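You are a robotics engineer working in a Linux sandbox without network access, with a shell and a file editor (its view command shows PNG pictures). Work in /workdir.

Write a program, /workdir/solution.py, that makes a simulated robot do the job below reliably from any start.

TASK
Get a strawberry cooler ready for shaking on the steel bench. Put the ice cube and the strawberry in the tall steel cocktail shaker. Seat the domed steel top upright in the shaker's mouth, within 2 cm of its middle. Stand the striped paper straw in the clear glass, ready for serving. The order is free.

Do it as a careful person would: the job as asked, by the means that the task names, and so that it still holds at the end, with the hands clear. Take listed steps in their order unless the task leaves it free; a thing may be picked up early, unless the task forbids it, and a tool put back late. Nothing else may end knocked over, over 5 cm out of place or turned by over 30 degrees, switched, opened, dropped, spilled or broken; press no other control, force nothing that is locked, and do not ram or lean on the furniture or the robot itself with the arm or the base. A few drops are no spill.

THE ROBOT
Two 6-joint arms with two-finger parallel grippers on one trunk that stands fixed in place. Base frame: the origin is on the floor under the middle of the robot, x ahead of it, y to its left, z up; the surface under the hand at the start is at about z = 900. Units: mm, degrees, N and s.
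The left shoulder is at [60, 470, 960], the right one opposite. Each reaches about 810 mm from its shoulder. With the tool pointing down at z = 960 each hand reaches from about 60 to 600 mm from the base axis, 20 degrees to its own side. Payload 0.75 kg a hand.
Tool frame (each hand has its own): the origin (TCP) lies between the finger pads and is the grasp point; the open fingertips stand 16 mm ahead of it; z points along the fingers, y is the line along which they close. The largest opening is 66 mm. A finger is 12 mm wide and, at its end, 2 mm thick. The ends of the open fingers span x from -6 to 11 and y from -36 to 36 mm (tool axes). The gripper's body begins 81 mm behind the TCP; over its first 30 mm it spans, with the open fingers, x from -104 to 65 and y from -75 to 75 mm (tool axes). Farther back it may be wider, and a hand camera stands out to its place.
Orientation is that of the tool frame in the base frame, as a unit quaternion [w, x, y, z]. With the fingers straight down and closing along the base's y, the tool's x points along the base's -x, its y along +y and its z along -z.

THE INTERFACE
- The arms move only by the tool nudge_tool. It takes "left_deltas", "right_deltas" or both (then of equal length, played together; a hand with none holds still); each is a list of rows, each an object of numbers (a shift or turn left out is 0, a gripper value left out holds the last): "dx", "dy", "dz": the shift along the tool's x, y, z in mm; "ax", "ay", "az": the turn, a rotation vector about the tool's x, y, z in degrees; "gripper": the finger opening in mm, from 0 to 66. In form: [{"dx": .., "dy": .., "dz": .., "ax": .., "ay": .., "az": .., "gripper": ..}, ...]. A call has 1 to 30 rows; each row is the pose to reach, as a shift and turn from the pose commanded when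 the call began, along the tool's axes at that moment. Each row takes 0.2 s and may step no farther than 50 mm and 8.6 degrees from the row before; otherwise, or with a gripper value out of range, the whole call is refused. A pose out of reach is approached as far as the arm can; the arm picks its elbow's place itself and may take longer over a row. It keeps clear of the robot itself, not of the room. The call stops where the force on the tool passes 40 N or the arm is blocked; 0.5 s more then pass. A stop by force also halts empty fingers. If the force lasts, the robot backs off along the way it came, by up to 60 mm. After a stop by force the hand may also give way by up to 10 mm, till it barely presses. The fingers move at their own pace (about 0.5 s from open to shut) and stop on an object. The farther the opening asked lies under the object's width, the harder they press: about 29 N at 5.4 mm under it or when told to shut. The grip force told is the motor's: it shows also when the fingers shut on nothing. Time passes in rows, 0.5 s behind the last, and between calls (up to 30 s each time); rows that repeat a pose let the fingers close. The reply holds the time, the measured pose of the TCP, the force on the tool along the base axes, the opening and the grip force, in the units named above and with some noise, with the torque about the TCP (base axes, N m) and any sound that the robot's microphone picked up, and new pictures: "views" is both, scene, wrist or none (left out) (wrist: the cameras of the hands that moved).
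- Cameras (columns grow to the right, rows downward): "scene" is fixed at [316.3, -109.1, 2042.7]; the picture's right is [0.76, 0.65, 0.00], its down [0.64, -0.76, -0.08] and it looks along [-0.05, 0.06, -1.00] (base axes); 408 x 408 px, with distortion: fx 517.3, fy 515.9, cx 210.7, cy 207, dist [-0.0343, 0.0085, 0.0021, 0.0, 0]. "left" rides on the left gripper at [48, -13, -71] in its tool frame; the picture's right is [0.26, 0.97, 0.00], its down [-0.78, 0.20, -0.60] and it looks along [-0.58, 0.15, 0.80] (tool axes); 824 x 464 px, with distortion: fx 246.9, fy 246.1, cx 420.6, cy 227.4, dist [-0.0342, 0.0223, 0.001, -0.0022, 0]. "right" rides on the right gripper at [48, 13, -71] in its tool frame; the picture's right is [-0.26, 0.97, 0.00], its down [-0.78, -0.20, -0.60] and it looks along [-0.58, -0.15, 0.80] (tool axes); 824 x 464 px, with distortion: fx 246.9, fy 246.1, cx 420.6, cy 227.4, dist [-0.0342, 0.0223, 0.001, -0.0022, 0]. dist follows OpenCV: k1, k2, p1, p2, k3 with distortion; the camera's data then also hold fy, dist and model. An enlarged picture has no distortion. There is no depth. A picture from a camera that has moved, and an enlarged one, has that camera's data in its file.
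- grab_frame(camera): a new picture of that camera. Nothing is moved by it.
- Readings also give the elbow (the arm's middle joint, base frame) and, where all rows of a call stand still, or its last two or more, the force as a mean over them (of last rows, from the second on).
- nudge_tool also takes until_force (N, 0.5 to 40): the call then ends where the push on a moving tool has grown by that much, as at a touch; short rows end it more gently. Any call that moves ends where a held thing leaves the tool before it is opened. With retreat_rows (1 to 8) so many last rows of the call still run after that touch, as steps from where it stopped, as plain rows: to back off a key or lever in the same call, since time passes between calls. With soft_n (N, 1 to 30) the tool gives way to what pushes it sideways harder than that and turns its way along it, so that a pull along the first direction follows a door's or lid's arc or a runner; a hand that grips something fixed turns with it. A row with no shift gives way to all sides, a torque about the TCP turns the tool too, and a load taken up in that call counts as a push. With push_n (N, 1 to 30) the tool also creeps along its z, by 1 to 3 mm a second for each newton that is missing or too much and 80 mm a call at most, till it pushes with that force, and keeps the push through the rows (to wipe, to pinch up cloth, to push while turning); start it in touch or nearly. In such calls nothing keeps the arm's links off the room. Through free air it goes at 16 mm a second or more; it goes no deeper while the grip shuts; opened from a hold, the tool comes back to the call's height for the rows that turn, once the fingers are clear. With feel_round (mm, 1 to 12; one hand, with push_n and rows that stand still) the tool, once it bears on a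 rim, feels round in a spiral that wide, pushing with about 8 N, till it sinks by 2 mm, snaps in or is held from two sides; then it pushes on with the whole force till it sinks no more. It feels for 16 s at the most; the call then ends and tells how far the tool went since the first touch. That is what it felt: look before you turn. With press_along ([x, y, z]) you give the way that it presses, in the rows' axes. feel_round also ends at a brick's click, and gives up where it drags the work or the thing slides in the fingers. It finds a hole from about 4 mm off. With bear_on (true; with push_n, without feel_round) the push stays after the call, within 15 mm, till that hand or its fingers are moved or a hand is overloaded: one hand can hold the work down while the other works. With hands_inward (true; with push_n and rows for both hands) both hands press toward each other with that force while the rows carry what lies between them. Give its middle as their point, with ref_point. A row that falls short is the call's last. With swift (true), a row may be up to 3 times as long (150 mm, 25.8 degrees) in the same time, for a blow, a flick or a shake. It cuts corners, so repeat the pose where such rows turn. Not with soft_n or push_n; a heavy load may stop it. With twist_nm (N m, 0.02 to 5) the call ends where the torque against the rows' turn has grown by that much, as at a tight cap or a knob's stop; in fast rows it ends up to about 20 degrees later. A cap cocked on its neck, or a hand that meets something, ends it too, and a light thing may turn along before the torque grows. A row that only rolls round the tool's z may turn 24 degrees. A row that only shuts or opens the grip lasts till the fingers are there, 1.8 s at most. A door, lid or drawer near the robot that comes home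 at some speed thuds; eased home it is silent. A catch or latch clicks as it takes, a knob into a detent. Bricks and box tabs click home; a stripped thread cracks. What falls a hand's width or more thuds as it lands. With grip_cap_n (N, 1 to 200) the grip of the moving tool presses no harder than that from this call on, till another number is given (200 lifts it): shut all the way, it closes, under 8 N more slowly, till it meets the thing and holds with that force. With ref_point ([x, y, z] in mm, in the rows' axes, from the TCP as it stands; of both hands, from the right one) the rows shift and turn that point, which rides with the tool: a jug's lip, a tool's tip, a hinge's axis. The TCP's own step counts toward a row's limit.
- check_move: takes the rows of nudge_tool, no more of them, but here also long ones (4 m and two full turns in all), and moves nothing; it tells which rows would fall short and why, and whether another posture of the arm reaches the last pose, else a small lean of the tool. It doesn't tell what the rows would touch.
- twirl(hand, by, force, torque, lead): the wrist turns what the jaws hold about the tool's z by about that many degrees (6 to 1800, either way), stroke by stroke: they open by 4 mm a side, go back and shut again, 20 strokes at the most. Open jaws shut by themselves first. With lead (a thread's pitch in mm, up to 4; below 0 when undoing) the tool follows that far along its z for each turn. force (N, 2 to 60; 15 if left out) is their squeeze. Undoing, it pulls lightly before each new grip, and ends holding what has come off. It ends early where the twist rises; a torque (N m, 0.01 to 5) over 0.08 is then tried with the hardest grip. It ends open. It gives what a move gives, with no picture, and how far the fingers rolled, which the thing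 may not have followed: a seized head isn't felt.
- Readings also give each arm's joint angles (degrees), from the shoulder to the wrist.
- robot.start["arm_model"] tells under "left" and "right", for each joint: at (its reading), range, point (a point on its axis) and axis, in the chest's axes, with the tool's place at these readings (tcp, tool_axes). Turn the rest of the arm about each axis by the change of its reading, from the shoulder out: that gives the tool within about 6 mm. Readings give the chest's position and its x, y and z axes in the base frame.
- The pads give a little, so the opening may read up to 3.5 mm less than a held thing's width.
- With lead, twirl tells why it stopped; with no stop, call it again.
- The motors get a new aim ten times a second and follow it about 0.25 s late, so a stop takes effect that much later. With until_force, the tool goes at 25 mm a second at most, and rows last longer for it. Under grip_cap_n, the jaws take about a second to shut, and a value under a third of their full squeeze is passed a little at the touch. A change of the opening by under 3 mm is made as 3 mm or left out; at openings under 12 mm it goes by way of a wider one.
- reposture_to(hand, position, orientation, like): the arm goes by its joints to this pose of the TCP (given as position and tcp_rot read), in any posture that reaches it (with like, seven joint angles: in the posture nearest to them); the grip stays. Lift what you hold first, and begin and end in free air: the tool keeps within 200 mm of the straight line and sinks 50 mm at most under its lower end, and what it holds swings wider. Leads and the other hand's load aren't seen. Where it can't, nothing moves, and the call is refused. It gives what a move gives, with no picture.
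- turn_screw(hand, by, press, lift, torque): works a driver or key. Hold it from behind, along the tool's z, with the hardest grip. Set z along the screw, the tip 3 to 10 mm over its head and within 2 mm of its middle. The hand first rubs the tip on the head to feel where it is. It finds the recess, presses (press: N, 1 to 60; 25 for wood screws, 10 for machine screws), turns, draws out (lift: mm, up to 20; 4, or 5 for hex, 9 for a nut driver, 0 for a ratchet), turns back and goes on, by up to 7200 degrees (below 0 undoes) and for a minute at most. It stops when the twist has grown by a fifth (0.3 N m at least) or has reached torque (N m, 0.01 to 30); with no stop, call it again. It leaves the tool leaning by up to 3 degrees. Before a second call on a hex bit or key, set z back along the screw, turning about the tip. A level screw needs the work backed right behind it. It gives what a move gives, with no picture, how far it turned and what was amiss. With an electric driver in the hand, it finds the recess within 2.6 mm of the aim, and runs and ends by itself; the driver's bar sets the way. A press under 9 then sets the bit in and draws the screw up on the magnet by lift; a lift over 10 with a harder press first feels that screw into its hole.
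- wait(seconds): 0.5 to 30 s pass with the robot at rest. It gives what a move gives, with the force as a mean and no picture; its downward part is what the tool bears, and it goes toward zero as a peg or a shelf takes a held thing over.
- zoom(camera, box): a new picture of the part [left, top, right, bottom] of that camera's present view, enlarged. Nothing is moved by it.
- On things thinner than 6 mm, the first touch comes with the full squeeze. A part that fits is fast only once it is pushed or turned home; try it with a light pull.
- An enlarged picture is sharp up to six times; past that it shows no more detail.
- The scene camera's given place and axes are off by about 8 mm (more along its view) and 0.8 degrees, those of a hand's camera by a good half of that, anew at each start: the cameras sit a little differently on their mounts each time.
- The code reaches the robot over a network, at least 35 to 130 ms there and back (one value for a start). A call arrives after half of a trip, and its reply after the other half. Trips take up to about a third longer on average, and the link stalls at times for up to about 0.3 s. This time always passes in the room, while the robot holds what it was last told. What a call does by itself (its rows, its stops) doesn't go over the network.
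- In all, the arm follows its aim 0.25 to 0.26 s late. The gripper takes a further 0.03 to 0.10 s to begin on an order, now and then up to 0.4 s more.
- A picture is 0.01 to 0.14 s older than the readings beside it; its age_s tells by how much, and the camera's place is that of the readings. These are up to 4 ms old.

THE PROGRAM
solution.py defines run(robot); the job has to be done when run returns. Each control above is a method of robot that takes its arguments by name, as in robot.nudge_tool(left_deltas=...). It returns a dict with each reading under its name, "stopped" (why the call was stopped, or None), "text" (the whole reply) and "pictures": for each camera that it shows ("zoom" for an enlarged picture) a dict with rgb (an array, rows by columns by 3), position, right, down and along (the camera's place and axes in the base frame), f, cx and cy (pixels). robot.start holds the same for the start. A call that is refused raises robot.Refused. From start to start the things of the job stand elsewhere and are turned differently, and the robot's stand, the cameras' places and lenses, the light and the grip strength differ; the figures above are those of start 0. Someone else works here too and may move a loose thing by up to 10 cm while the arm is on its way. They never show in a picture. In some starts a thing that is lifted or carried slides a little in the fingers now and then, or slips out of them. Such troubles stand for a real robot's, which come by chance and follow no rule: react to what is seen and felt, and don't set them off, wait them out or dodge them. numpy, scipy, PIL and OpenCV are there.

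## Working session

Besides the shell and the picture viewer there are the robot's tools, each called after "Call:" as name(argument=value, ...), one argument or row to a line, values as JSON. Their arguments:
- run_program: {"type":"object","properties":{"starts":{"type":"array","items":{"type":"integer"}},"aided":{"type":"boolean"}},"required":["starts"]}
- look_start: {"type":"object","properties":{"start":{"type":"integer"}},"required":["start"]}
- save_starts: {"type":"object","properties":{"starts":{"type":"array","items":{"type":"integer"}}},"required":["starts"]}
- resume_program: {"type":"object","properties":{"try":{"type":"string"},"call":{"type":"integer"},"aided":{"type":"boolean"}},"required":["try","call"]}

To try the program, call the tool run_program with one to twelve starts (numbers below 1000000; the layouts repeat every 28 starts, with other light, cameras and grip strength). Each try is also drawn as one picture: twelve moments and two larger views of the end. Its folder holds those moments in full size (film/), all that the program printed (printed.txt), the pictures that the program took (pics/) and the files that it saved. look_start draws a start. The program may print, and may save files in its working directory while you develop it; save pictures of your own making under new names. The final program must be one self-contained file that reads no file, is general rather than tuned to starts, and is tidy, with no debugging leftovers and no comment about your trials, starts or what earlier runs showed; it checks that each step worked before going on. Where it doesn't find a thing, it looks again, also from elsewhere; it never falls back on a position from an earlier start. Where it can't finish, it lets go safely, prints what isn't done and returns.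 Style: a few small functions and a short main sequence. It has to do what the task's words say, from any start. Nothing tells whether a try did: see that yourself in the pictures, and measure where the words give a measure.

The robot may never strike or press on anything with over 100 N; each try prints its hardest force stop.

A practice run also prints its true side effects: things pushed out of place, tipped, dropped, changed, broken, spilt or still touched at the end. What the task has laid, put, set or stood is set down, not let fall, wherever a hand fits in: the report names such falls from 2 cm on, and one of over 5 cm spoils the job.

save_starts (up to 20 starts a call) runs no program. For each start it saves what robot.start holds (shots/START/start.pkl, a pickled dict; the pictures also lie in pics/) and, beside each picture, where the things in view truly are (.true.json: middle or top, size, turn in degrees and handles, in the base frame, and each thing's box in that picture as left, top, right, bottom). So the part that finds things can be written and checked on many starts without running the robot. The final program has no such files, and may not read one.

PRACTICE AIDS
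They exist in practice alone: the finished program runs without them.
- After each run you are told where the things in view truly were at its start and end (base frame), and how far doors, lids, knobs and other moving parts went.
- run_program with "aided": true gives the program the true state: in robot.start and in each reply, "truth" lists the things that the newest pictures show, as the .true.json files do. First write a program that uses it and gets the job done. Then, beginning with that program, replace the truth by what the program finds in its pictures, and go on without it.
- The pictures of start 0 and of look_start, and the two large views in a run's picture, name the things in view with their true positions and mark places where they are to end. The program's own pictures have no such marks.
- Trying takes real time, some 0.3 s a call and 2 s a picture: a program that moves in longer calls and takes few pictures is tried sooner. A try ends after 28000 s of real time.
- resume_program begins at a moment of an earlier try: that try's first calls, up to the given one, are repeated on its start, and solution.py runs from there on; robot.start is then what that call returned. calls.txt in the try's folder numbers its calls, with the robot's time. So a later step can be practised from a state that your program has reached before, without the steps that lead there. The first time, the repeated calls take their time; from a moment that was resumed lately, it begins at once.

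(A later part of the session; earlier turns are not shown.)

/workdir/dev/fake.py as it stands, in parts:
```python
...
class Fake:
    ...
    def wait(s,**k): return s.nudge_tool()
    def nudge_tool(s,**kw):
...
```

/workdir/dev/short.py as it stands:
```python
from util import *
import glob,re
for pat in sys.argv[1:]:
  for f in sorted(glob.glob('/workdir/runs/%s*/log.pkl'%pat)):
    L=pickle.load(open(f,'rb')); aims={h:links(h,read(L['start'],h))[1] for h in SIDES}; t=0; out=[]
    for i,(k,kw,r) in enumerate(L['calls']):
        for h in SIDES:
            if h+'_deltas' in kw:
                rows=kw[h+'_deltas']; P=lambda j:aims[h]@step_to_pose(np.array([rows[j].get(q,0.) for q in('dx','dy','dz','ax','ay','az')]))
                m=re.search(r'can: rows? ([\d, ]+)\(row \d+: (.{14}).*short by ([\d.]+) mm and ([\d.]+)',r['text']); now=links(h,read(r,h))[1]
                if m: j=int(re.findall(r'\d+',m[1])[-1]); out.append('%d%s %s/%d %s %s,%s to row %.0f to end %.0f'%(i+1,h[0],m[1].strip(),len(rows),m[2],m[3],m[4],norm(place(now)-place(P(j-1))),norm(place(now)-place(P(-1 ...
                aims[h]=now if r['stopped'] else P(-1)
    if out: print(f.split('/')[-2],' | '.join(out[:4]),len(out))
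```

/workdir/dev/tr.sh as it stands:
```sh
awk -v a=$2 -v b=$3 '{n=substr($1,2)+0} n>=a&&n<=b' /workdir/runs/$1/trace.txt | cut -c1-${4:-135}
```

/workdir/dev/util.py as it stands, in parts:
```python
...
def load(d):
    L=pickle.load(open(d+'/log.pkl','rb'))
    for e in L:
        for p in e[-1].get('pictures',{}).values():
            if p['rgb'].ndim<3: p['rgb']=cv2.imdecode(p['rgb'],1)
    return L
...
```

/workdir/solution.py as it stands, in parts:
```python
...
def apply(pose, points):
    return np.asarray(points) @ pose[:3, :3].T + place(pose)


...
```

```bash
cd /workdir/dev; python3 short.py 03[6-9] 04[0-35-9] 05[0-4] | cut -c1-250
```

```text
042_start59 317r 11/17 the arm would  7.0,2.0 to row 11 to end 57 | 322r 13/28 joint 6 at its 5.0,3.0 to row 61 to end 109 | 323r 13/28 the arm would  8.0,5.0 to row 105 to end 176 | 325r 16/22 joint 6 at its 4.0,2.0 to row 196 to end 196 8
042_start61 145r 15/17 joint 5 at its 5.0,3.0 to row 18 to end 22 | 147r 3/18 joint 5 at its 8.0,1.0 to row 17 to end 135 | 149r 2/20 joint 5 at its 5.0,2.0 to row 128 to end 35 | 174r 4/25 joint 5 at its 8.0,0.0 to row 27 to end 172 23
042_start63 98r 5/25 joint 5 at its 21.0,4.0 to row 30 to end 131 | 100r 2/24 joint 5 at its 8.0,2.0 to row 130 to end 28 | 199r 10/12 the arm is str 15.0,2.0 to row 50 to end 58 3
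042_start67 62r 17/20 joint 5 at its 7.0,2.0 to row 22 to end 40 | 64r 3/22 joint 5 at its 14.0,1.0 to row 25 to end 119 | 66r 2/23 joint 5 at its 4.0,1.0 to row 114 to end 43 | 80r 24/26 joint 5 at its 4.0,1.0 to row 35 to end 40 38
042_start69 82r 3/14 joint 5 at its 9.0,3.0 to row 10 to end 158 | 84r 2/24 joint 5 at its 8.0,1.0 to row 151 to end 170 | 86r 2/16 joint 5 at its 11.0,2.0 to row 159 to end 173 | 87r 1/15 joint 5 at its 3.0,0.0 to row 170 to end 175 4
042_start70 345r 16/18 joint 5 at its 4.0,2.0 to row 11 to end 14 | 455l 13/27 joint 6 at its 5.0,7.0 to row 6 to end 31 | 488l 12/21 the arm would  12.0,2.0 to row 347 to end 329 | 491l 9/23 joint 4 at its 9.0,7.0 to row 146 to end 147 11
```

```bash
cd /workdir; awk '$1>=132&&$1<=178{printf "%s:%.1f%s ", $1, $2-t, substr($4,1,1)} {t=$2}' runs/058_start2017/calls.txt; echo; python3 - <<'E'
import pickle
m=pickle.load(open('/workdir/runs/056_start1016/log.pkl','rb'))['start']['arm_model']
for s in ('left','right'):
    print(type(m[s]), list(m[s])[:9] if isinstance(m[s],dict) else ''); j=m[s].get('joints'); print([q['range'] for q in j] if j else str(m[s])[:300])
E
sh dev/tr.sh 056_start1016 136 150 90; awk '$1>=136&&$1<=152{printf "%s:%.1f%s ", $1, $2-t, substr($4,1,1)} {t=$2}' runs/056_start1016/calls.txt
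```

```text
132:3.2w 133:2.0n 134:2.0n 135:1.8n 136:1.8n 137:1.4n 138:1.8n 139:1.4n 140:1.8n 141:1.3n 142:1.4n 143:1.4n 144:1.8n 145:1.6n 146:1.6n 147:1.8n 148:1.6n 149:4.7n 150:1.5n 151:5.0n 152:0.1g 153:0.1z 154:3.9n 155:0.0g 156:0.2z 157:3.1n 158:0.0g 159:0.2z 160:2.9w 161:1.6n 162:1.4n 163:1.3n 164:1.4n 165:1.4n 166:1.8n 167:1.4n 168:1.4n 169:1.4n 170:1.4n 171:1.3n 172:1.4n 173:1.4n 174:1.4n 175:2.0n 176:1.4n 177:1.8n 178:3.8n 
<class 'dict'> ['at', 'range', 'point', 'axis', 'slides', 'tcp', 'tool_axes']
{'at': [0.14, -19.34, 0.0, 90.96, -0.15, 108.85, 0.15], 'range': [[-175.0, 175.0], [-104.0, 70.0], [0.0, 0.0], [2.0, 178.0], [-175.0, 175.0], [-105.0, 126.0], [-175.0, 175.0]], 'point': [[60.0, 470.0, -48.0], [60.0, 470.0, 0.0], [60.0, 470.0, 0.0], [16.8, 470.1, 302.8], [206.6, 469.6, 365.9], [301.5
<class 'dict'> ['at', 'range', 'point', 'axis', 'slides', 'tcp', 'tool_axes']
{'at': [37.36, 3.82, 0.0, 51.13, 0.13, 125.5, 37.23], 'range': [[-175.0, 175.0], [-104.0, 70.0], [0.0, 0.0], [2.0, 178.0], [-175.0, 175.0], [-105.0, 126.0], [-175.0, 175.0]], 'point': [[60.0, -470.0, -48.1], [60.0, -470.0, 0.0], [60.0, -470.0, 0.0], [123.1, -421.8, 295.4], [253.3, -322.5, 410.2], [3
[138 307s] move right [ 516. -135. 1131.] h38 l45 off [-0.4  0.5 -0.1] [0.4, -0.6, 3.6]
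[140 310s] move right [ 516. -135. 1126.] h38 l45 off [-0.3 -0.8  0.6] [18.1, 13.6, 8.0]
[141 312s] press [ 516. -135. 1122.] h38 l45 off [ 0.  -0.8  0.7] [17.2, 11.6, 7.9] 
[142 314s] press [ 516. -135. 1119.] h38 l45 off [ 1.1 -0.6  1.4] [-3.8, -3.6, 4.1] 
[143 315s] press [ 516. -135. 1116.] h38 l45 off [ 1.  -0.1  4.2] [0.2, 0.3, 6.8] 
[144 316s] press [ 516. -135. 1113.] h38 l45 off [ 2.3 -0.2  7.2] [11.5, 7.8, 17.4] 
[145 318s] move right [ 516. -135. 1124.] h38 l45 off [ 0.8 -0.4 -0.2] [-14.8, -11.3, -10.
[146 320s] move right [ 516. -135. 1124.] h44 l45 off [0.7 0.1 0.1] [-16.7, -9.6, -11.0]
[147 321s] move right [ 516. -135. 1128.] h32 l45 off [-0.2  0.1  1. ] [1.6, -1.5, -9.9]
[148 323s] move right [ 516. -135. 1138.] h38 l45 off [-0.7  0.5 -0.5] [-16.6, -10.7, -12.
[148 323s] plan onto the shaker 5.42
[149 328s] travel left [ 250.  400. 1170.] h-15 l10 off [ 0.6 -3.2  1.9] cost 9.59
[150 330s] move right [ 516. -135. 1138.] h28 l45 off [ 0.3  0.1 -0.1] [-14.3, -13.3, -11.
[150 330s] plan to look 13.05
136:3.4w 137:1.6n 138:1.8n 139:1.6n 140:1.4n 141:1.4n 142:1.9n 143:1.4n 144:1.4n 145:1.6n 146:1.6n 147:1.8n 148:1.6n 149:5.2n 150:1.8n 151:5.6n 152:0.1g 
```

```bash
cd /workdir; cat > dev/raw.py <<'E'
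import numpy as np
from scipy.spatial.transform import Rotation as R
np.set_printoptions(precision=1,suppress=True)
OUT=[]
class H:
    def __init__(s,robot,side='right'):
        s.r,s.side=robot,side; r=robot.wait(seconds=.5); s.R0=R.from_quat(np.roll(r[side+'_tcp_rot'],-1)); s.p0=np.array(r[side+'_position']); s.p=np.zeros(3); s.q=R.identity(); s.last=r
    def go(s,d,rot=(0,0,0),pivot=-76,n=5,**k):
        q=R.from_rotvec(rot,degrees=True); c=np.array([0,0,pivot]); p=np.array(d)+c-q.apply(c); F=(s.q*s.R0).inv()
        st=np.r_[F.apply(p-s.p),(F*q*s.R0).as_rotvec(degrees=True)]
        s.last=s.r.nudge_tool(**{s.side+'_deltas':[dict(zip(('dx','dy','dz','ax','ay','az'),(st*(i+1)/n).tolist())) for i in range(n)]},**k); s.p,s.q=p,q
        if s.last['stopped']: OUT.append('STOP'); s.p=np.array(s.last[s.side+'_position'])-s.p0
    def grip(s,o): s.r.nudge_tool(**{s.side+'_deltas':[{'gripper':o}]*3})
    def show(s,w):
        T={t['name']:t for t in s.r.grab_frame(camera='scene')['truth'] if 'centre' in t}; a,b=T.get('shaker top'),T.get('cocktail shaker')
        if not(a and b): return OUT.append('%s unseen'%w)
        OUT.append('%s: z%.1f sh%s t%d rel%s t%d y%d'%(w,s.last[s.side+'_position'][2]-s.p0[2],np.int32(b['centre']),b['tilt'],np.int32(np.subtract(a['centre'],b['centre'])),a['tilt'],(a['yaw']-b['yaw'])%360)); return a,b
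def run(robot):
    try: body(H(robot))
    finally: open('out.txt','w').write('\n'.join(OUT)+'\n')
E
cat dev/raw.py - > solution.py <<'E'
def body(h):
    h.show('start')
    h.go((0,0,12)); h.show('unload')
    for z in (20,26,32): h.go((0,0,z)); h.show('up%d'%z)
    for a in ((8,0),(-8,0),(0,8),(0,-8)):
        h.go((0,0,14),(*a,0)); h.show('pry%s'%(a,)); h.go((0,0,32),(*a,0)); t=h.show(' up')
        if t and t[0]['centre'][2]-t[1]['centre'][2]>119: return
E
```

```text
(no output)
```

Call:
resume_program(
  try="058_start2017",
  call=144,
  aided=true,
)

```text
start 2017: the program ran to its end; ended at 326 s after 14 calls; force stops 0; side effects: shaker lid is still touched; picture: runs/061_start2017/film.png
truly, at the start (base frame, mm): ice cube middle [345.0, -280.0, 912.0], turned -95.0 degrees; cocktail shaker middle [435.0, -88.0, 971.0], turned -103.0 degrees; hulled strawberry middle [305.0, -108.0, 916.0], turned 111.0 degrees; shaker top middle [447.0, -336.0, 946.0], turned -135.0 degrees; paper straw middle [319.0, -4.0, 904.0], turned -93.0 degrees; water glass top [422.0, 91.0, 912.0], turned 149.0 degrees; mini oven temperature dial middle [554.0, -562.0, 1093.0], turned to 0.0 degrees (shut 0.0, open 270.0); probe thermometer middle [452.0, 385.0, 909.0], turned -93.0 degrees; mini oven timer dial middle [554.0, -562.0, 994.0], turned to 0.0 degrees (shut 0.0, open 270.0); mini oven door middle [579.0, -343.0, 1044.0], turned to -0.0 degrees (shut 0.0, open 88.0); microwave door middle [561.0, 296.0, 1051.0], turned to 0.0 degrees (shut 0.0, open 100.0); soup bowl middle [417.0, 788.0, 926.0], turned -92.0 degrees
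truly, at the end (base frame, mm): cocktail shaker middle [431.0, -79.0, 971.0], turned -103.0 degrees; hulled strawberry middle [426.0, -95.0, 920.0], turned 55.0 degrees; shaker top middle [434.0, -94.0, 1101.0], turned -121.0 degrees; paper straw middle [319.0, -4.0, 904.0], turned -93.0 degrees; water glass top [422.0, 91.0, 912.0], turned 149.0 degrees; microwave time dial middle [524.0, 53.0, 1057.0], turned to 0.0 degrees (shut 0.0, open 330.0); microwave start button middle [532.0, 31.0, 950.0], slid to -0.0 (shut 0.0, open 2.0); water glass middle [422.0, 91.0, 949.0], turned 149.0 degrees; mini oven door middle [579.0, -343.0, 1044.0], turned to -0.0 degrees (shut 0.0, open 88.0); microwave door middle [561.0, 296.0, 1051.0], turned to 0.0 degrees (shut 0.0, open 100.0)
truly, parts that move: mini oven temperature dial turns from 0 (shut) to 270 (open) degrees: 0 at the start, 0 to 0 on the way, 0 at the end; mini oven timer dial turns from 0 (shut) to 270 (open) degrees: 0 at the start, 0 to 0 on the way, 0 at the end; mini oven door turns from 0 (shut) to 88 (open) degrees: -0 at the start, -0 to -0 on the way, -0 at the end; microwave door turns from 0 (shut) to 100 (open) degrees: 0 at the start, 0 to 0 on the way, 0 at the end; microwave time dial turns from 0 (shut) to 330 (open) degrees: 0 at the start, 0 to 0 on the way, 0 at the end; microwave start button slides from 0 (shut) to 2 (open) mm: -0 at the start, -0 to -0 on the way, -0 at the end; microwave turntable turns from 0 (shut) to 90 (open) degrees: 0 at the start, 0 to 0 on the way, 0 at the end
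```

```bash
cd /workdir; cat $(ls -d runs/0* | tail -1)/out.txt
```

```text
start: z0.0 sh[435 -88 971] t0 rel[  1   0 116] t3 y341
unload: z0.2 sh[433 -89 971] t0 rel[  2   0 116] t2 y342
up20: z6.1 sh[432 -88 977] t1 rel[  2   0 116] t2 y341
up26: z12.6 sh[432 -88 983] t1 rel[  2   0 116] t2 y341
up32: z18.1 sh[432 -87 989] t1 rel[  3  -1 116] t2 y341
pry(8, 0): z1.9 sh[432 -84 973] t5 rel[  6  -8 115] t2 y342
 up: z14.2 sh[431 -79 971] t0 rel[  3 -15 130] t3 y342
```

```bash
cd /workdir/dev; cat press2.py > /tmp/p3.py; cat >> /tmp/p3.py <<'E'
for want in (True,False):
    print(want,' | '.join(' '.join('%.0f'%(3*i-o) for i,o in enumerate(r[3][:6,2])) for r in R if r[1]==want))
E
python3 /tmp/p3.py 044 055 056 | grep -v "^yaw\|depths"
```

```text
45 0.5111111111111111
lateral 0 0.4 7 11
lateral 0.4 0.7 7 11
lateral 0.7 1 4 10
lateral 1 1.4 4 9
lateral 1.4 9 1 4
mean [-0.  -0.2  0.8  0.1 -0.1  2. ] sd [0.5 0.9 1.3 0.5 1.  1.3]
True -1 0 3 5 9 9 | -0 2 5 8 10 10 | -2 -2 -0 2 4 6 | -3 -1 0 2 6 9 | -1 1 2 7 9 10 | 2 3 5 10 11 11 | -1 -1 -1 4 6 9 | -1 1 1 6 8 8 | -1 2 4 5 7 9 | 2 2 3 7 9 10 | 0 1 4 5 8 9 | -0 1 2 7 7 10 | -0 5 7 8 9 10 | -1 1 3 6 8 8 | 2 2 2 3 3 6 | -1 2 3 8 9 10 | -0 4 4 5 8 9 | -1 1 7 8 8 10 | -3 1 3 4 5 8 | -0 1 6 9 10 10 | -4 0 2 5 7 7 | -1 2 6 8 9 10 | -2 1 2 6 6 9
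False -0 0 2 2 | -0 -0 0 0 | -2 1 1 1 | 0 1 1 2 | -2 0 0 1 | -1 1 2 2 2 | -1 0 1 1 | -1 1 1 1 | -0 1 1 2 | 1 1 1 2 | -1 1 1 2 | 0 1 2 2 | 1 1 1 2 | 0 2 3 3 3 | -1 -1 -1 -0 | -2 -1 -1 -0 | -3 -0 -0 2 | -1 2 2 2 | -2 -1 -0 1 | 1 0 0 2 | -2 2 2 2 | 0 1 2 2
```

```bash
cd /workdir; cat dev/raw.py - > solution.py <<'E'
def body(h):
    h.show('start')
    for a in ((-9,0),(0,9),(9,0),(0,-9)):
        h.go((0,0,0)); h.go((0,0,0),(*a,0)); h.show('pry%s'%(a,))
        for z in (20,26,36):
            h.go((0,0,z),(*a,0)); t=h.show(' up')
        if t and t[0]['centre'][2]-t[1]['centre'][2]>119: return
E
```

```text
(no output)
```

Call:
resume_program(
  try="058_start2017",
  call=144,
  aided=true,
)

```text
start 2017: the program ran to its end; ended at 349 s after 38 calls; force stops 0; side effects: shaker was pushed out of place; shaker lid is still touched; picture: runs/062_start2017/film.png
truly, at the start (base frame, mm): ice cube middle [345.0, -280.0, 912.0], turned -95.0 degrees; cocktail shaker middle [435.0, -88.0, 971.0], turned -103.0 degrees; hulled strawberry middle [305.0, -108.0, 916.0], turned 111.0 degrees; shaker top middle [447.0, -336.0, 946.0], turned -135.0 degrees; paper straw middle [319.0, -4.0, 904.0], turned -93.0 degrees; water glass top [422.0, 91.0, 912.0], turned 149.0 degrees; mini oven temperature dial middle [554.0, -562.0, 1093.0], turned to 0.0 degrees (shut 0.0, open 270.0); probe thermometer middle [452.0, 385.0, 909.0], turned -93.0 degrees; mini oven timer dial middle [554.0, -562.0, 994.0], turned to 0.0 degrees (shut 0.0, open 270.0); mini oven door middle [579.0, -343.0, 1044.0], turned to -0.0 degrees (shut 0.0, open 88.0); microwave door middle [561.0, 296.0, 1051.0], turned to 0.0 degrees (shut 0.0, open 100.0); soup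 bowl middle [417.0, 788.0, 926.0], turned -92.0 degrees
truly, at the end (base frame, mm): cocktail shaker middle [417.0, -102.0, 999.0], turned -99.0 degrees; shaker top middle [424.0, -90.0, 1111.0], turned -117.0 degrees; paper straw middle [319.0, -4.0, 904.0], turned -93.0 degrees; water glass top [422.0, 91.0, 912.0], turned 149.0 degrees; microwave time dial middle [524.0, 53.0, 1057.0], turned to 0.0 degrees (shut 0.0, open 330.0); microwave start button middle [532.0, 31.0, 950.0], slid to -0.0 (shut 0.0, open 2.0); water glass middle [422.0, 91.0, 949.0], turned 149.0 degrees; microwave stop button middle [534.0, 75.0, 950.0], slid to -0.0 (shut 0.0, open 2.0); mini oven door middle [579.0, -343.0, 1044.0], turned to -0.0 degrees (shut 0.0, open 88.0); microwave door middle [561.0, 296.0, 1051.0], turned to 0.0 degrees (shut 0.0, open 100.0)
truly, parts that move: mini oven temperature dial turns from 0 (shut) to 270 (open) degrees: 0 at the start, 0 to 0 on the way, 0 at the end; mini oven timer dial turns from 0 (shut) to 270 (open) degrees: 0 at the start, 0 to 0 on the way, 0 at the end; mini oven door turns from 0 (shut) to 88 (open) degrees: -0 at the start, -0 to -0 on the way, -0 at the end; microwave door turns from 0 (shut) to 100 (open) degrees: 0 at the start, 0 to 0 on the way, 0 at the end; microwave time dial turns from 0 (shut) to 330 (open) degrees: 0 at the start, 0 to 0 on the way, 0 at the end; microwave start button slides from 0 (shut) to 2 (open) mm: -0 at the start, -0 to -0 on the way, -0 at the end; microwave stop button slides from 0 (shut) to 2 (open) mm: -0 at the start, -0 to -0 on the way, -0 at the end
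```

Call:
resume_program(
  try="044_start1003",
  call=149,
  aided=true,
)

```text
start 1003: the program ran to its end; ended at 359 s after 38 calls; force stops 0; side effects: shaker was pushed out of place; shaker lid is still touched; picture: runs/063_start1003/film.png
truly, at the start (base frame, mm): ice cube middle [472.0, -241.0, 912.0], turned 97.0 degrees; cocktail shaker middle [581.0, -8.0, 971.0], turned -87.0 degrees; hulled strawberry middle [500.0, 99.0, 916.0], turned -115.0 degrees; shaker top middle [538.0, -152.0, 946.0], turned -96.0 degrees; paper straw middle [475.0, 56.0, 904.0], turned -90.0 degrees; water glass top [617.0, 178.0, 912.0], turned -136.0 degrees; probe thermometer middle [591.0, 450.0, 909.0], turned -90.0 degrees; microwave door middle [704.0, 366.0, 1051.0], turned to -0.0 degrees (shut 0.0, open 100.0); mini oven temperature dial middle [734.0, -492.0, 1093.0], turned to 0.0 degrees (shut 0.0, open 270.0)
truly, at the end (base frame, mm): ice cube middle [558.0, -1.0, 930.0], turned 16.0 degrees; cocktail shaker middle [570.0, -10.0, 984.0], turned -84.0 degrees; shaker top middle [571.0, -7.0, 1096.0], turned -79.0 degrees; paper straw middle [475.0, 56.0, 904.0], turned -90.0 degrees; water glass top [617.0, 178.0, 912.0], turned -136.0 degrees; microwave time dial middle [677.0, 121.0, 1057.0], turned to 0.0 degrees (shut 0.0, open 330.0); microwave start button middle [686.0, 99.0, 950.0], slid to -0.0 (shut 0.0, open 2.0); microwave stop button middle [686.0, 143.0, 950.0], slid to -0.0 (shut 0.0, open 2.0); water glass middle [617.0, 178.0, 949.0], turned -136.0 degrees; mini oven door middle [749.0, -272.0, 1044.0], turned to -0.0 degrees (shut 0.0, open 88.0); microwave door middle [704.0, 366.0, 1051.0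], turned to -0.0 degrees (shut 0.0, open 100.0)
truly, parts that move: microwave door turns from 0 (shut) to 100 (open) degrees: -0 at the start, -0 to -0 on the way, -0 at the end; mini oven temperature dial turns from 0 (shut) to 270 (open) degrees: 0 at the start, 0 to 0 on the way, 0 at the end; mini oven door turns from 0 (shut) to 88 (open) degrees: -0 at the start, -0 to -0 on the way, -0 at the end; microwave time dial turns from 0 (shut) to 330 (open) degrees: 0 at the start, 0 to 0 on the way, 0 at the end; microwave start button slides from 0 (shut) to 2 (open) mm: -0 at the start, -0 to -0 on the way, -0 at the end; mini oven timer dial turns from 0 (shut) to 270 (open) degrees: 0 at the start, 0 to 0 on the way, 0 at the end; microwave stop button slides from 0 (shut) to 2 (open) mm: -0 at the start, -0 to -0 on the way, -0 at the end; microwave turntable turns from 0 (shut) to 90 (open) degrees: 0 at the start, 0 to 0 on the way, 0 at the end
```

```bash
cd /workdir; for d in $(ls -d runs/0* | tail -2); do echo $d; cat $d/out.txt; done
```

```text
runs/062_start2017
start: z0.0 sh[435 -88 971] t0 rel[  1   0 116] t3 y341
pry(-9, 0): z-3.5 sh[435 -88 971] t0 rel[  0   6 113] t9 y341
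 up: z6.4 sh[434 -88 981] t1 rel[  2   7 113] t10 y341
 up: z12.0 sh[434 -88 986] t1 rel[  1   7 114] t10 y341
 up: z22.4 sh[434 -88 997] t1 rel[  2   7 113] t10 y341
pry(0, 9): z-0.4 sh[431 -86 974] t9 rel[ 15  -5 113] t6 y342
 up: z5.7 sh[423 -84 982] t11 rel[ 19  -5 111] t8 y343
 up: z12.0 sh[423 -83 988] t11 rel[ 19  -5 111] t8 y343
 up: z21.1 sh[422 -83 997] t11 rel[ 20  -5 112] t9 y343
pry(9, 0): z-1.6 sh[424 -85 974] t9 rel[ 13  -9 112] t3 y342
 up: z5.4 sh[417 -87 981] t11 rel[ 15 -10 112] t4 y342
 up: z10.9 sh[417 -87 987] t11 rel[ 15 -10 112] t4 y342
 up: z21.3 sh[417 -87 997] t11 rel[ 15  -9 112] t4 y342
pry(0, -9): z-4.2 sh[413 -91 973] t5 rel[  7   8 112] t9 y341
 up: z5.1 sh[ 416 -102  983] t6 rel[  6  12 112] t11 y342
 up: z11.5 sh[ 417 -102  989] t6 rel[  6  12 112] t11 y342
 up: z20.9 sh[ 417 -102  999] t6 rel[  7  12 112] t11 y342
runs/063_start1003
start: z0.0 sh[581  -8 971] t0 rel[  0   0 115] t3 y5
pry(-9, 0): z-0.3 sh[581  -6 972] t2 rel[ -2   7 113] t9 y5
 up: z0.3 sh[580  -4 972] t2 rel[ -1   7 113] t9 y5
 up: z3.4 sh[579  -4 975] t2 rel[ -1   7 113] t9 y6
 up: z14.4 sh[578  -3 986] t2 rel[ -1   8 113] t9 y5
pry(0, 9): z-0.6 sh[583  -3 973] t5 rel[  5  -5 113] t2 y6
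 up: z-0.2 sh[577   4 974] t8 rel[ 10  -6 112] t1 y5
 up: z4.6 sh[576   4 979] t8 rel[ 10  -6 112] t1 y6
 up: z14.9 sh[575   5 989] t8 rel[ 10  -7 113] t1 y6
pry(9, 0): z-3.7 sh[577  -3 974] t9 rel[  5 -15 112] t5 y6
 up: z-3.0 sh[575  -2 975] t10 rel[  6 -15 111] t5 y5
 up: z0.4 sh[573   0 978] t11 rel[  8 -16 111] t5 y5
 up: z8.0 sh[573   1 986] t11 rel[  8 -16 111] t5 y6
pry(0, -9): z-6.1 sh[567  -3 972] t2 rel[  0   0 112] t5 y5
 up: z-2.0 sh[570 -10 975] t2 rel[  0   2 113] t6 y5
 up: z1.2 sh[570 -10 978] t2 rel[  1   2 113] t6 y5
 up: z7.1 sh[570 -10 984] t2 rel[  1   3 112] t6 y5
```

```bash
cd /workdir; cat dev/raw.py - > solution.py <<'E'
def pulse(h,vs):
    F=(h.q*h.R0).inv()
    h.last=h.r.nudge_tool(right_deltas=[dict(zip(('dx','dy','dz','ax','ay','az'),np.r_[F.apply(v[:3]),F.apply(v[3:])].tolist())) for v in np.array(vs,float)])
    if h.last['stopped']: OUT.append(h.last['stopped'][:60])
def free(t): return t and t[0]['centre'][2]-t[1]['centre'][2]>119
def body(h):
    h.show('start'); z=9
    while h.last['right_position'][2]-h.p0[2]<4: z+=3; h.go((0,0,z))
    if free(h.show('hang%d'%z)): return
    for a in (10,20,30,40,48):
        pulse(h,[(0,0,a,0,0,0),(0,0,-6,0,0,0),(0,0,-6,0,0,0),(0,0,0,0,0,0)])
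        if free(h.show('jerk%d'%a)): h.r.wait(seconds=2); h.show('end'); return
E
```

```text
(no output)
```

Call:
resume_program(
  try="058_start2017",
  call=144,
  aided=true,
)

```text
start 2017: the program crashed; ended at 326 s after 15 calls; force stops 0; side effects: shaker lid is still touched; picture: runs/064_start2017/film.png
truly, at the start (base frame, mm): ice cube middle [345.0, -280.0, 912.0], turned -95.0 degrees; cocktail shaker middle [435.0, -88.0, 971.0], turned -103.0 degrees; hulled strawberry middle [305.0, -108.0, 916.0], turned 111.0 degrees; shaker top middle [447.0, -336.0, 946.0], turned -135.0 degrees; paper straw middle [319.0, -4.0, 904.0], turned -93.0 degrees; water glass top [422.0, 91.0, 912.0], turned 149.0 degrees; mini oven temperature dial middle [554.0, -562.0, 1093.0], turned to 0.0 degrees (shut 0.0, open 270.0); probe thermometer middle [452.0, 385.0, 909.0], turned -93.0 degrees; mini oven timer dial middle [554.0, -562.0, 994.0], turned to 0.0 degrees (shut 0.0, open 270.0); mini oven door middle [579.0, -343.0, 1044.0], turned to -0.0 degrees (shut 0.0, open 88.0); microwave door middle [561.0, 296.0, 1051.0], turned to 0.0 degrees (shut 0.0, open 100.0); soup bowl middle [417.0, 788.0, 926.0], turned -92.0 degrees
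truly, at the end (base frame, mm): ice cube middle [431.0, -72.0, 917.0], turned 166.0 degrees; cocktail shaker middle [432.0, -86.0, 972.0], turned -102.0 degrees; shaker top middle [436.0, -85.0, 1087.0], turned -121.0 degrees; paper straw middle [319.0, -4.0, 904.0], turned -93.0 degrees; water glass top [422.0, 91.0, 912.0], turned 149.0 degrees; microwave time dial middle [524.0, 53.0, 1057.0], turned to 0.0 degrees (shut 0.0, open 330.0); microwave start button middle [532.0, 31.0, 950.0], slid to -0.0 (shut 0.0, open 2.0); microwave stop button middle [534.0, 75.0, 950.0], slid to -0.0 (shut 0.0, open 2.0); water glass middle [422.0, 91.0, 949.0], turned 149.0 degrees; mini oven door middle [579.0, -343.0, 1044.0], turned to -0.0 degrees (shut 0.0, open 88.0); microwave door middle [561.0, 296.0, 1051.0], turned to 0.0 degrees (shut 0.0, open 100.0)
truly, parts that move: mini oven temperature dial turns from 0 (shut) to 270 (open) degrees: 0 at the start, 0 to 0 on the way, 0 at the end; mini oven timer dial turns from 0 (shut) to 270 (open) degrees: 0 at the start, 0 to 0 on the way, 0 at the end; mini oven door turns from 0 (shut) to 88 (open) degrees: -0 at the start, -0 to -0 on the way, -0 at the end; microwave door turns from 0 (shut) to 100 (open) degrees: 0 at the start, 0 to 0 on the way, 0 at the end; microwave time dial turns from 0 (shut) to 330 (open) degrees: 0 at the start, 0 to 0 on the way, 0 at the end; microwave start button slides from 0 (shut) to 2 (open) mm: -0 at the start, -0 to -0 on the way, -0 at the end; microwave stop button slides from 0 (shut) to 2 (open) mm: -0 at the start, -0 to -0 on the way, -0 at the end
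Traceback (most recent call last):
  File "solution.py", line 19, in run
    try: body(H(robot))
         ~~~~^^^^^^^^^^
  File "solution.py", line 31, in body
    pulse(h,[(0,0,a,0,0,0),(0,0,-6,0,0,0),(0,0,-6,0,0,0),(0,0,0,0,0,0)])
    ~~~~~^^^^^^^^^^^^^^^^^^^^^^^^^^^^^^^^^^^^^^^^^^^^^^^^^^^^^^^^^^^^^^^
  File "solution.py", line 23, in pulse
    h.last=h.r.nudge_tool(right_deltas=[dict(zip(('dx','dy','dz','ax','ay','az'),np.r_[F.apply(v[:3]),F.apply(v[3:])].tolist())) for v in np.array(vs,float)])
           ~~~~~~~~~~~~~~^^^^^^^^^^^^^^^^^^^^^^^^^^^^^^^^^^^^^^^^^^^^^^^^^^^^^^^^^^^^^^^^^^^^^^^^^^^^^^^^^^^^^^^^^^^^^^^^^^^^^^^^^^^^^^^^^^^^^^^^^^^^^^^^^^^^^
Refused: row 2 steps farther than a row can; nothing moved
```

Call:
resume_program(
  try="044_start1003",
  call=149,
  aided=true,
)

```text
start 1003: the program crashed; ended at 342 s after 18 calls; force stops 0; side effects: shaker lid is still touched; picture: runs/065_start1003/film.png
truly, at the start (base frame, mm): ice cube middle [472.0, -241.0, 912.0], turned 97.0 degrees; cocktail shaker middle [581.0, -8.0, 971.0], turned -87.0 degrees; hulled strawberry middle [500.0, 99.0, 916.0], turned -115.0 degrees; shaker top middle [538.0, -152.0, 946.0], turned -96.0 degrees; paper straw middle [475.0, 56.0, 904.0], turned -90.0 degrees; water glass top [617.0, 178.0, 912.0], turned -136.0 degrees; probe thermometer middle [591.0, 450.0, 909.0], turned -90.0 degrees; microwave door middle [704.0, 366.0, 1051.0], turned to -0.0 degrees (shut 0.0, open 100.0); mini oven temperature dial middle [734.0, -492.0, 1093.0], turned to 0.0 degrees (shut 0.0, open 270.0)
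truly, at the end (base frame, mm): cocktail shaker middle [572.0, -1.0, 971.0], turned -85.0 degrees; hulled strawberry middle [565.0, -10.0, 940.0], turned 160.0 degrees; shaker top middle [579.0, -4.0, 1088.0], turned -81.0 degrees; paper straw middle [475.0, 56.0, 904.0], turned -90.0 degrees; water glass top [617.0, 178.0, 912.0], turned -136.0 degrees; microwave time dial middle [677.0, 121.0, 1057.0], turned to 0.0 degrees (shut 0.0, open 330.0); microwave start button middle [686.0, 99.0, 950.0], slid to -0.0 (shut 0.0, open 2.0); microwave stop button middle [686.0, 143.0, 950.0], slid to -0.0 (shut 0.0, open 2.0); water glass middle [617.0, 178.0, 949.0], turned -136.0 degrees; mini oven door middle [749.0, -272.0, 1044.0], turned to -0.0 degrees (shut 0.0, open 88.0); microwave door middle [704.0, 366.0, 1051.0], turned to -0.0 degrees (shut 0.0, open 100.0)
truly, parts that move: microwave door turns from 0 (shut) to 100 (open) degrees: -0 at the start, -0 to -0 on the way, -0 at the end; mini oven temperature dial turns from 0 (shut) to 270 (open) degrees: 0 at the start, 0 to 0 on the way, 0 at the end; microwave time dial turns from 0 (shut) to 330 (open) degrees: 0 at the start, 0 to 0 on the way, 0 at the end; microwave start button slides from 0 (shut) to 2 (open) mm: -0 at the start, -0 to -0 on the way, -0 at the end; microwave stop button slides from 0 (shut) to 2 (open) mm: -0 at the start, -0 to -0 on the way, -0 at the end; mini oven door turns from 0 (shut) to 88 (open) degrees: -0 at the start, -0 to -0 on the way, -0 at the end
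Traceback (most recent call last):
  File "solution.py", line 19, in run
    try: body(H(robot))
         ~~~~^^^^^^^^^^
  File "solution.py", line 31, in body
    pulse(h,[(0,0,a,0,0,0),(0,0,-6,0,0,0),(0,0,-6,0,0,0),(0,0,0,0,0,0)])
    ~~~~~^^^^^^^^^^^^^^^^^^^^^^^^^^^^^^^^^^^^^^^^^^^^^^^^^^^^^^^^^^^^^^^
  File "solution.py", line 23, in pulse
    h.last=h.r.nudge_tool(right_deltas=[dict(zip(('dx','dy','dz','ax','ay','az'),np.r_[F.apply(v[:3]),F.apply(v[3:])].tolist())) for v in np.array(vs,float)])
           ~~~~~~~~~~~~~~^^^^^^^^^^^^^^^^^^^^^^^^^^^^^^^^^^^^^^^^^^^^^^^^^^^^^^^^^^^^^^^^^^^^^^^^^^^^^^^^^^^^^^^^^^^^^^^^^^^^^^^^^^^^^^^^^^^^^^^^^^^^^^^^^^^^^
Refused: row 2 steps farther than a row can; nothing moved
```

```bash
cd /workdir; for d in $(ls -d runs/0* | tail -2); do echo $d; cat $d/out.txt; done
```

```text
runs/064_start2017
start: z0.0 sh[435 -88 971] t0 rel[  1   0 116] t3 y341
hang18: z4.5 sh[432 -88 975] t1 rel[  3   0 116] t2 y341
jerk10: z1.4 sh[432 -88 972] t1 rel[  3   0 116] t2 y341
jerk20: z0.7 sh[433 -87 971] t1 rel[  3   0 116] t2 y342
jerk30: z0.3 sh[433 -86 971] t1 rel[  3   0 116] t3 y342
jerk40: z0.1 sh[432 -86 972] t1 rel[  4   1 115] t3 y341
runs/065_start1003
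start: z0.0 sh[581  -8 971] t0 rel[  0   0 115] t3 y5
hang27: z8.1 sh[578  -4 978] t1 rel[  1  -1 115] t2 y5
jerk10: z8.0 sh[578  -4 978] t1 rel[  1  -1 116] t2 y5
jerk20: z6.7 sh[578  -3 977] t1 rel[  2  -1 115] t2 y5
jerk30: z1.8 sh[576  -4 972] t2 rel[  3   0 115] t2 y5
jerk40: z2.2 sh[572  -1 971] t0 rel[  7  -3 117] t3 y4
```

```bash
cd /workdir; cat > dev/pry.py <<'E'
def body(h):
    h.show('start'); d=np.array(DIR)
    h.go((0,0,-6))
    for a in (6,12,18): h.go((0,0,-6),d*a); h.show('pry%d'%a)
    for z in (16,24,32): h.go((0,0,z),d*18); h.show(' up')
    h.r.wait(seconds=1.5); h.show('end')
E
(cat dev/raw.py dev/pry.py; echo "DIR=(-1,0,0)") > solution.py
```

```text
(no output)
```

Call:
resume_program(
  try="058_start2017",
  call=144,
  aided=true,
)

```text
start 2017: the program ran to its end; ended at 329 s after 17 calls; force stops 0; side effects: shaker was pushed out of place; shaker lid is still touched; picture: runs/066_start2017/film.png
truly, at the start (base frame, mm): ice cube middle [345.0, -280.0, 912.0], turned -95.0 degrees; cocktail shaker middle [435.0, -88.0, 971.0], turned -103.0 degrees; hulled strawberry middle [305.0, -108.0, 916.0], turned 111.0 degrees; shaker top middle [447.0, -336.0, 946.0], turned -135.0 degrees; paper straw middle [319.0, -4.0, 904.0], turned -93.0 degrees; water glass top [422.0, 91.0, 912.0], turned 149.0 degrees; mini oven temperature dial middle [554.0, -562.0, 1093.0], turned to 0.0 degrees (shut 0.0, open 270.0); probe thermometer middle [452.0, 385.0, 909.0], turned -93.0 degrees; mini oven timer dial middle [554.0, -562.0, 994.0], turned to 0.0 degrees (shut 0.0, open 270.0); mini oven door middle [579.0, -343.0, 1044.0], turned to -0.0 degrees (shut 0.0, open 88.0); microwave door middle [561.0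, 296.0, 1051.0], turned to 0.0 degrees (shut 0.0, open 100.0); soup bowl middle [417.0, 788.0, 926.0], turned -92.0 degrees
truly, at the end (base frame, mm): ice cube middle [437.0, -76.0, 936.0], turned -87.0 degrees; cocktail shaker middle [437.0, -84.0, 992.0], turned -100.0 degrees; hulled strawberry middle [434.0, -104.0, 943.0], turned 57.0 degrees; shaker top middle [436.0, -70.0, 1105.0], turned -119.0 degrees; paper straw middle [319.0, -4.0, 904.0], turned -93.0 degrees; water glass top [422.0, 91.0, 912.0], turned 149.0 degrees; microwave time dial middle [524.0, 53.0, 1057.0], turned to 0.0 degrees (shut 0.0, open 330.0); microwave start button middle [532.0, 31.0, 950.0], slid to -0.0 (shut 0.0, open 2.0); water glass middle [422.0, 91.0, 949.0], turned 149.0 degrees; microwave stop button middle [534.0, 75.0, 950.0], slid to -0.0 (shut 0.0, open 2.0); mini oven door middle [579.0, -343.0, 1044.0], turned to -0.0 degrees (shut 0.0, open 88.0); microwave door middle [561.0, 296.0, 1051.0], turned to 0.0 degrees (shut 0.0, open 100.0)
truly, parts that move: mini oven temperature dial turns from 0 (shut) to 270 (open) degrees: 0 at the start, 0 to 0 on the way, 0 at the end; mini oven timer dial turns from 0 (shut) to 270 (open) degrees: 0 at the start, 0 to 0 on the way, 0 at the end; mini oven door turns from 0 (shut) to 88 (open) degrees: -0 at the start, -0 to -0 on the way, -0 at the end; microwave door turns from 0 (shut) to 100 (open) degrees: 0 at the start, 0 to 0 on the way, 0 at the end; microwave time dial turns from 0 (shut) to 330 (open) degrees: 0 at the start, 0 to 0 on the way, 0 at the end; microwave start button slides from 0 (shut) to 2 (open) mm: -0 at the start, -0 to -0 on the way, -0 at the end; microwave stop button slides from 0 (shut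) to 2 (open) mm: -0 at the start, -0 to -0 on the way, -0 at the end
```

Call:
resume_program(
  try="044_start1003",
  call=149,
  aided=true,
)

```text
start 1003: the program ran to its end; ended at 340 s after 17 calls; force stops 0; side effects: shaker lid is still touched; picture: runs/067_start1003/film.png
truly, at the start (base frame, mm): ice cube middle [472.0, -241.0, 912.0], turned 97.0 degrees; cocktail shaker middle [581.0, -8.0, 971.0], turned -87.0 degrees; hulled strawberry middle [500.0, 99.0, 916.0], turned -115.0 degrees; shaker top middle [538.0, -152.0, 946.0], turned -96.0 degrees; paper straw middle [475.0, 56.0, 904.0], turned -90.0 degrees; water glass top [617.0, 178.0, 912.0], turned -136.0 degrees; probe thermometer middle [591.0, 450.0, 909.0], turned -90.0 degrees; microwave door middle [704.0, 366.0, 1051.0], turned to -0.0 degrees (shut 0.0, open 100.0); mini oven temperature dial middle [734.0, -492.0, 1093.0], turned to 0.0 degrees (shut 0.0, open 270.0)
truly, at the end (base frame, mm): cocktail shaker middle [583.0, -6.0, 971.0], turned -81.0 degrees; shaker top middle [577.0, 17.0, 1099.0], turned -76.0 degrees; paper straw middle [475.0, 56.0, 904.0], turned -90.0 degrees; water glass top [617.0, 178.0, 912.0], turned -136.0 degrees; microwave time dial middle [677.0, 121.0, 1057.0], turned to 0.0 degrees (shut 0.0, open 330.0); microwave start button middle [686.0, 99.0, 950.0], slid to -0.0 (shut 0.0, open 2.0); microwave stop button middle [686.0, 143.0, 950.0], slid to -0.0 (shut 0.0, open 2.0); water glass middle [617.0, 178.0, 949.0], turned -136.0 degrees; mini oven door middle [749.0, -272.0, 1044.0], turned to -0.0 degrees (shut 0.0, open 88.0); microwave door middle [704.0, 366.0, 1051.0], turned to -0.0 degrees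 (shut 0.0, open 100.0)
truly, parts that move: microwave door turns from 0 (shut) to 100 (open) degrees: -0 at the start, -0 to -0 on the way, -0 at the end; mini oven temperature dial turns from 0 (shut) to 270 (open) degrees: 0 at the start, 0 to 0 on the way, 0 at the end; microwave time dial turns from 0 (shut) to 330 (open) degrees: 0 at the start, 0 to 0 on the way, 0 at the end; microwave start button slides from 0 (shut) to 2 (open) mm: -0 at the start, -0 to -0 on the way, -0 at the end; microwave stop button slides from 0 (shut) to 2 (open) mm: -0 at the start, -0 to -0 on the way, -0 at the end; mini oven door turns from 0 (shut) to 88 (open) degrees: -0 at the start, -0 to -0 on the way, -0 at the end
```

```bash
cd /workdir; for d in $(ls -d runs/0* | tail -2); do echo $d; cat $d/out.txt; done; cp dev/final_057.py solution.py
```

```text
runs/066_start2017
start: z0.0 sh[435 -88 971] t0 rel[  1   0 116] t3 y341
pry6: z-2.7 sh[435 -88 971] t0 rel[  1   3 114] t7 y342
pry12: z-3.4 sh[435 -86 972] t2 rel[ -1   8 113] t10 y340
pry18: z-4.0 sh[435 -83 973] t4 rel[ -2  13 112] t13 y341
 up: z-0.4 sh[436 -85 976] t5 rel[ -1  14 113] t13 y341
 up: z7.2 sh[437 -85 984] t5 rel[ -2  15 112] t13 y341
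 up: z15.6 sh[437 -84 992] t5 rel[ -1  14 113] t13 y341
end: z15.6 sh[437 -84 992] t5 rel[ -1  14 113] t13 y341
runs/067_start1003
start: z0.0 sh[581  -8 971] t0 rel[  0   0 115] t3 y5
pry6: z-1.1 sh[581  -7 971] t1 rel[ -1   3 113] t7 y5
pry12: z-0.5 sh[581  -4 972] t3 rel[ -5   9 113] t11 y5
pry18: z-0.1 sh[579   0 973] t6 rel[ -7  15 112] t14 y5
 up: z0.0 sh[580   1 974] t7 rel[ -6  16 111] t15 y5
 up: z3.8 sh[582  -1 973] t4 rel[ -6  17 116] t16 y5
 up: z13.6 sh[583  -6 971] t0 rel[ -6  23 128] t16 y5
end: z13.6 sh[583  -6 971] t0 rel[ -6  23 128] t16 y5
```

```bash
cd /workdir; cat dev/raw.py - > solution.py <<'E'
def free(t): return t and t[0]['centre'][2]-t[1]['centre'][2]>119
def body(h):
    h.go((0,0,24)); h.show('hang')
    for d,r in (((0,0),(0,0,12)),((0,0),(0,0,-12)),((0,0),(-7,0,0)),((0,0),(0,7,0)),((0,0),(7,0,0)),((0,0),(0,-7,0))):
        h.go((0,0,24)); h.go((0,0,10)); h.go((*d,11),r); h.show('%s%s'%(d,r)); h.go((*d,24),r)
        if free(h.show(' up')): h.r.wait(seconds=1.5); h.show('end'); return
E
```

```text
(no output)
```

Call:
resume_program(
  try="058_start2017",
  call=144,
  aided=true,
)

```text
start 2017: the program ran to its end; ended at 326 s after 11 calls; force stops 0; side effects: shaker lid is still touched; picture: runs/068_start2017/film.png
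truly, at the start (base frame, mm): ice cube middle [345.0, -280.0, 912.0], turned -95.0 degrees; cocktail shaker middle [435.0, -88.0, 971.0], turned -103.0 degrees; hulled strawberry middle [305.0, -108.0, 916.0], turned 111.0 degrees; shaker top middle [447.0, -336.0, 946.0], turned -135.0 degrees; paper straw middle [319.0, -4.0, 904.0], turned -93.0 degrees; water glass top [422.0, 91.0, 912.0], turned 149.0 degrees; mini oven temperature dial middle [554.0, -562.0, 1093.0], turned to 0.0 degrees (shut 0.0, open 270.0); probe thermometer middle [452.0, 385.0, 909.0], turned -93.0 degrees; mini oven timer dial middle [554.0, -562.0, 994.0], turned to 0.0 degrees (shut 0.0, open 270.0); mini oven door middle [579.0, -343.0, 1044.0], turned to -0.0 degrees (shut 0.0, open 88.0); microwave door middle [561.0, 296.0, 1051.0], turned to 0.0 degrees (shut 0.0, open 100.0); soup bowl middle [417.0, 788.0, 926.0], turned -92.0 degrees
truly, at the end (base frame, mm): ice cube middle [428.0, -73.0, 916.0], turned -82.0 degrees; cocktail shaker middle [431.0, -86.0, 971.0], turned -91.0 degrees; shaker top middle [433.0, -87.0, 1100.0], turned -109.0 degrees; paper straw middle [319.0, -4.0, 904.0], turned -93.0 degrees; water glass top [422.0, 91.0, 912.0], turned 149.0 degrees; microwave time dial middle [524.0, 53.0, 1057.0], turned to 0.0 degrees (shut 0.0, open 330.0); microwave start button middle [532.0, 31.0, 950.0], slid to -0.0 (shut 0.0, open 2.0); microwave stop button middle [534.0, 75.0, 950.0], slid to -0.0 (shut 0.0, open 2.0); water glass middle [422.0, 91.0, 949.0], turned 149.0 degrees; mini oven door middle [579.0, -343.0, 1044.0], turned to -0.0 degrees (shut 0.0, open 88.0); microwave door middle [561.0, 296.0, 1051.0], turned to 0.0 degrees (shut 0.0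, open 100.0)
truly, parts that move: mini oven temperature dial turns from 0 (shut) to 270 (open) degrees: 0 at the start, 0 to 0 on the way, 0 at the end; mini oven timer dial turns from 0 (shut) to 270 (open) degrees: 0 at the start, 0 to 0 on the way, 0 at the end; mini oven door turns from 0 (shut) to 88 (open) degrees: -0 at the start, -0 to -0 on the way, -0 at the end; microwave door turns from 0 (shut) to 100 (open) degrees: 0 at the start, 0 to 0 on the way, 0 at the end; microwave time dial turns from 0 (shut) to 330 (open) degrees: 0 at the start, 0 to 0 on the way, 0 at the end; microwave start button slides from 0 (shut) to 2 (open) mm: -0 at the start, -0 to -0 on the way, -0 at the end; microwave stop button slides from 0 (shut) to 2 (open) mm: -0 at the start, -0 to -0 on the way, -0 at the end
```

```bash
cd /workdir; cat $(ls -d runs/0* | tail -1)/out.txt; cp dev/final_057.py solution.py
```

```text
hang: z10.6 sh[432 -88 981] t1 rel[  3  -1 116] t3 y341
(0, 0)(0, 0, 12): z1.1 sh[432 -88 971] t0 rel[  2   0 116] t3 y342
 up: z14.2 sh[431 -86 971] t0 rel[  2  -1 129] t2 y342
end: z14.2 sh[431 -86 971] t0 rel[  2  -1 129] t2 y342
```

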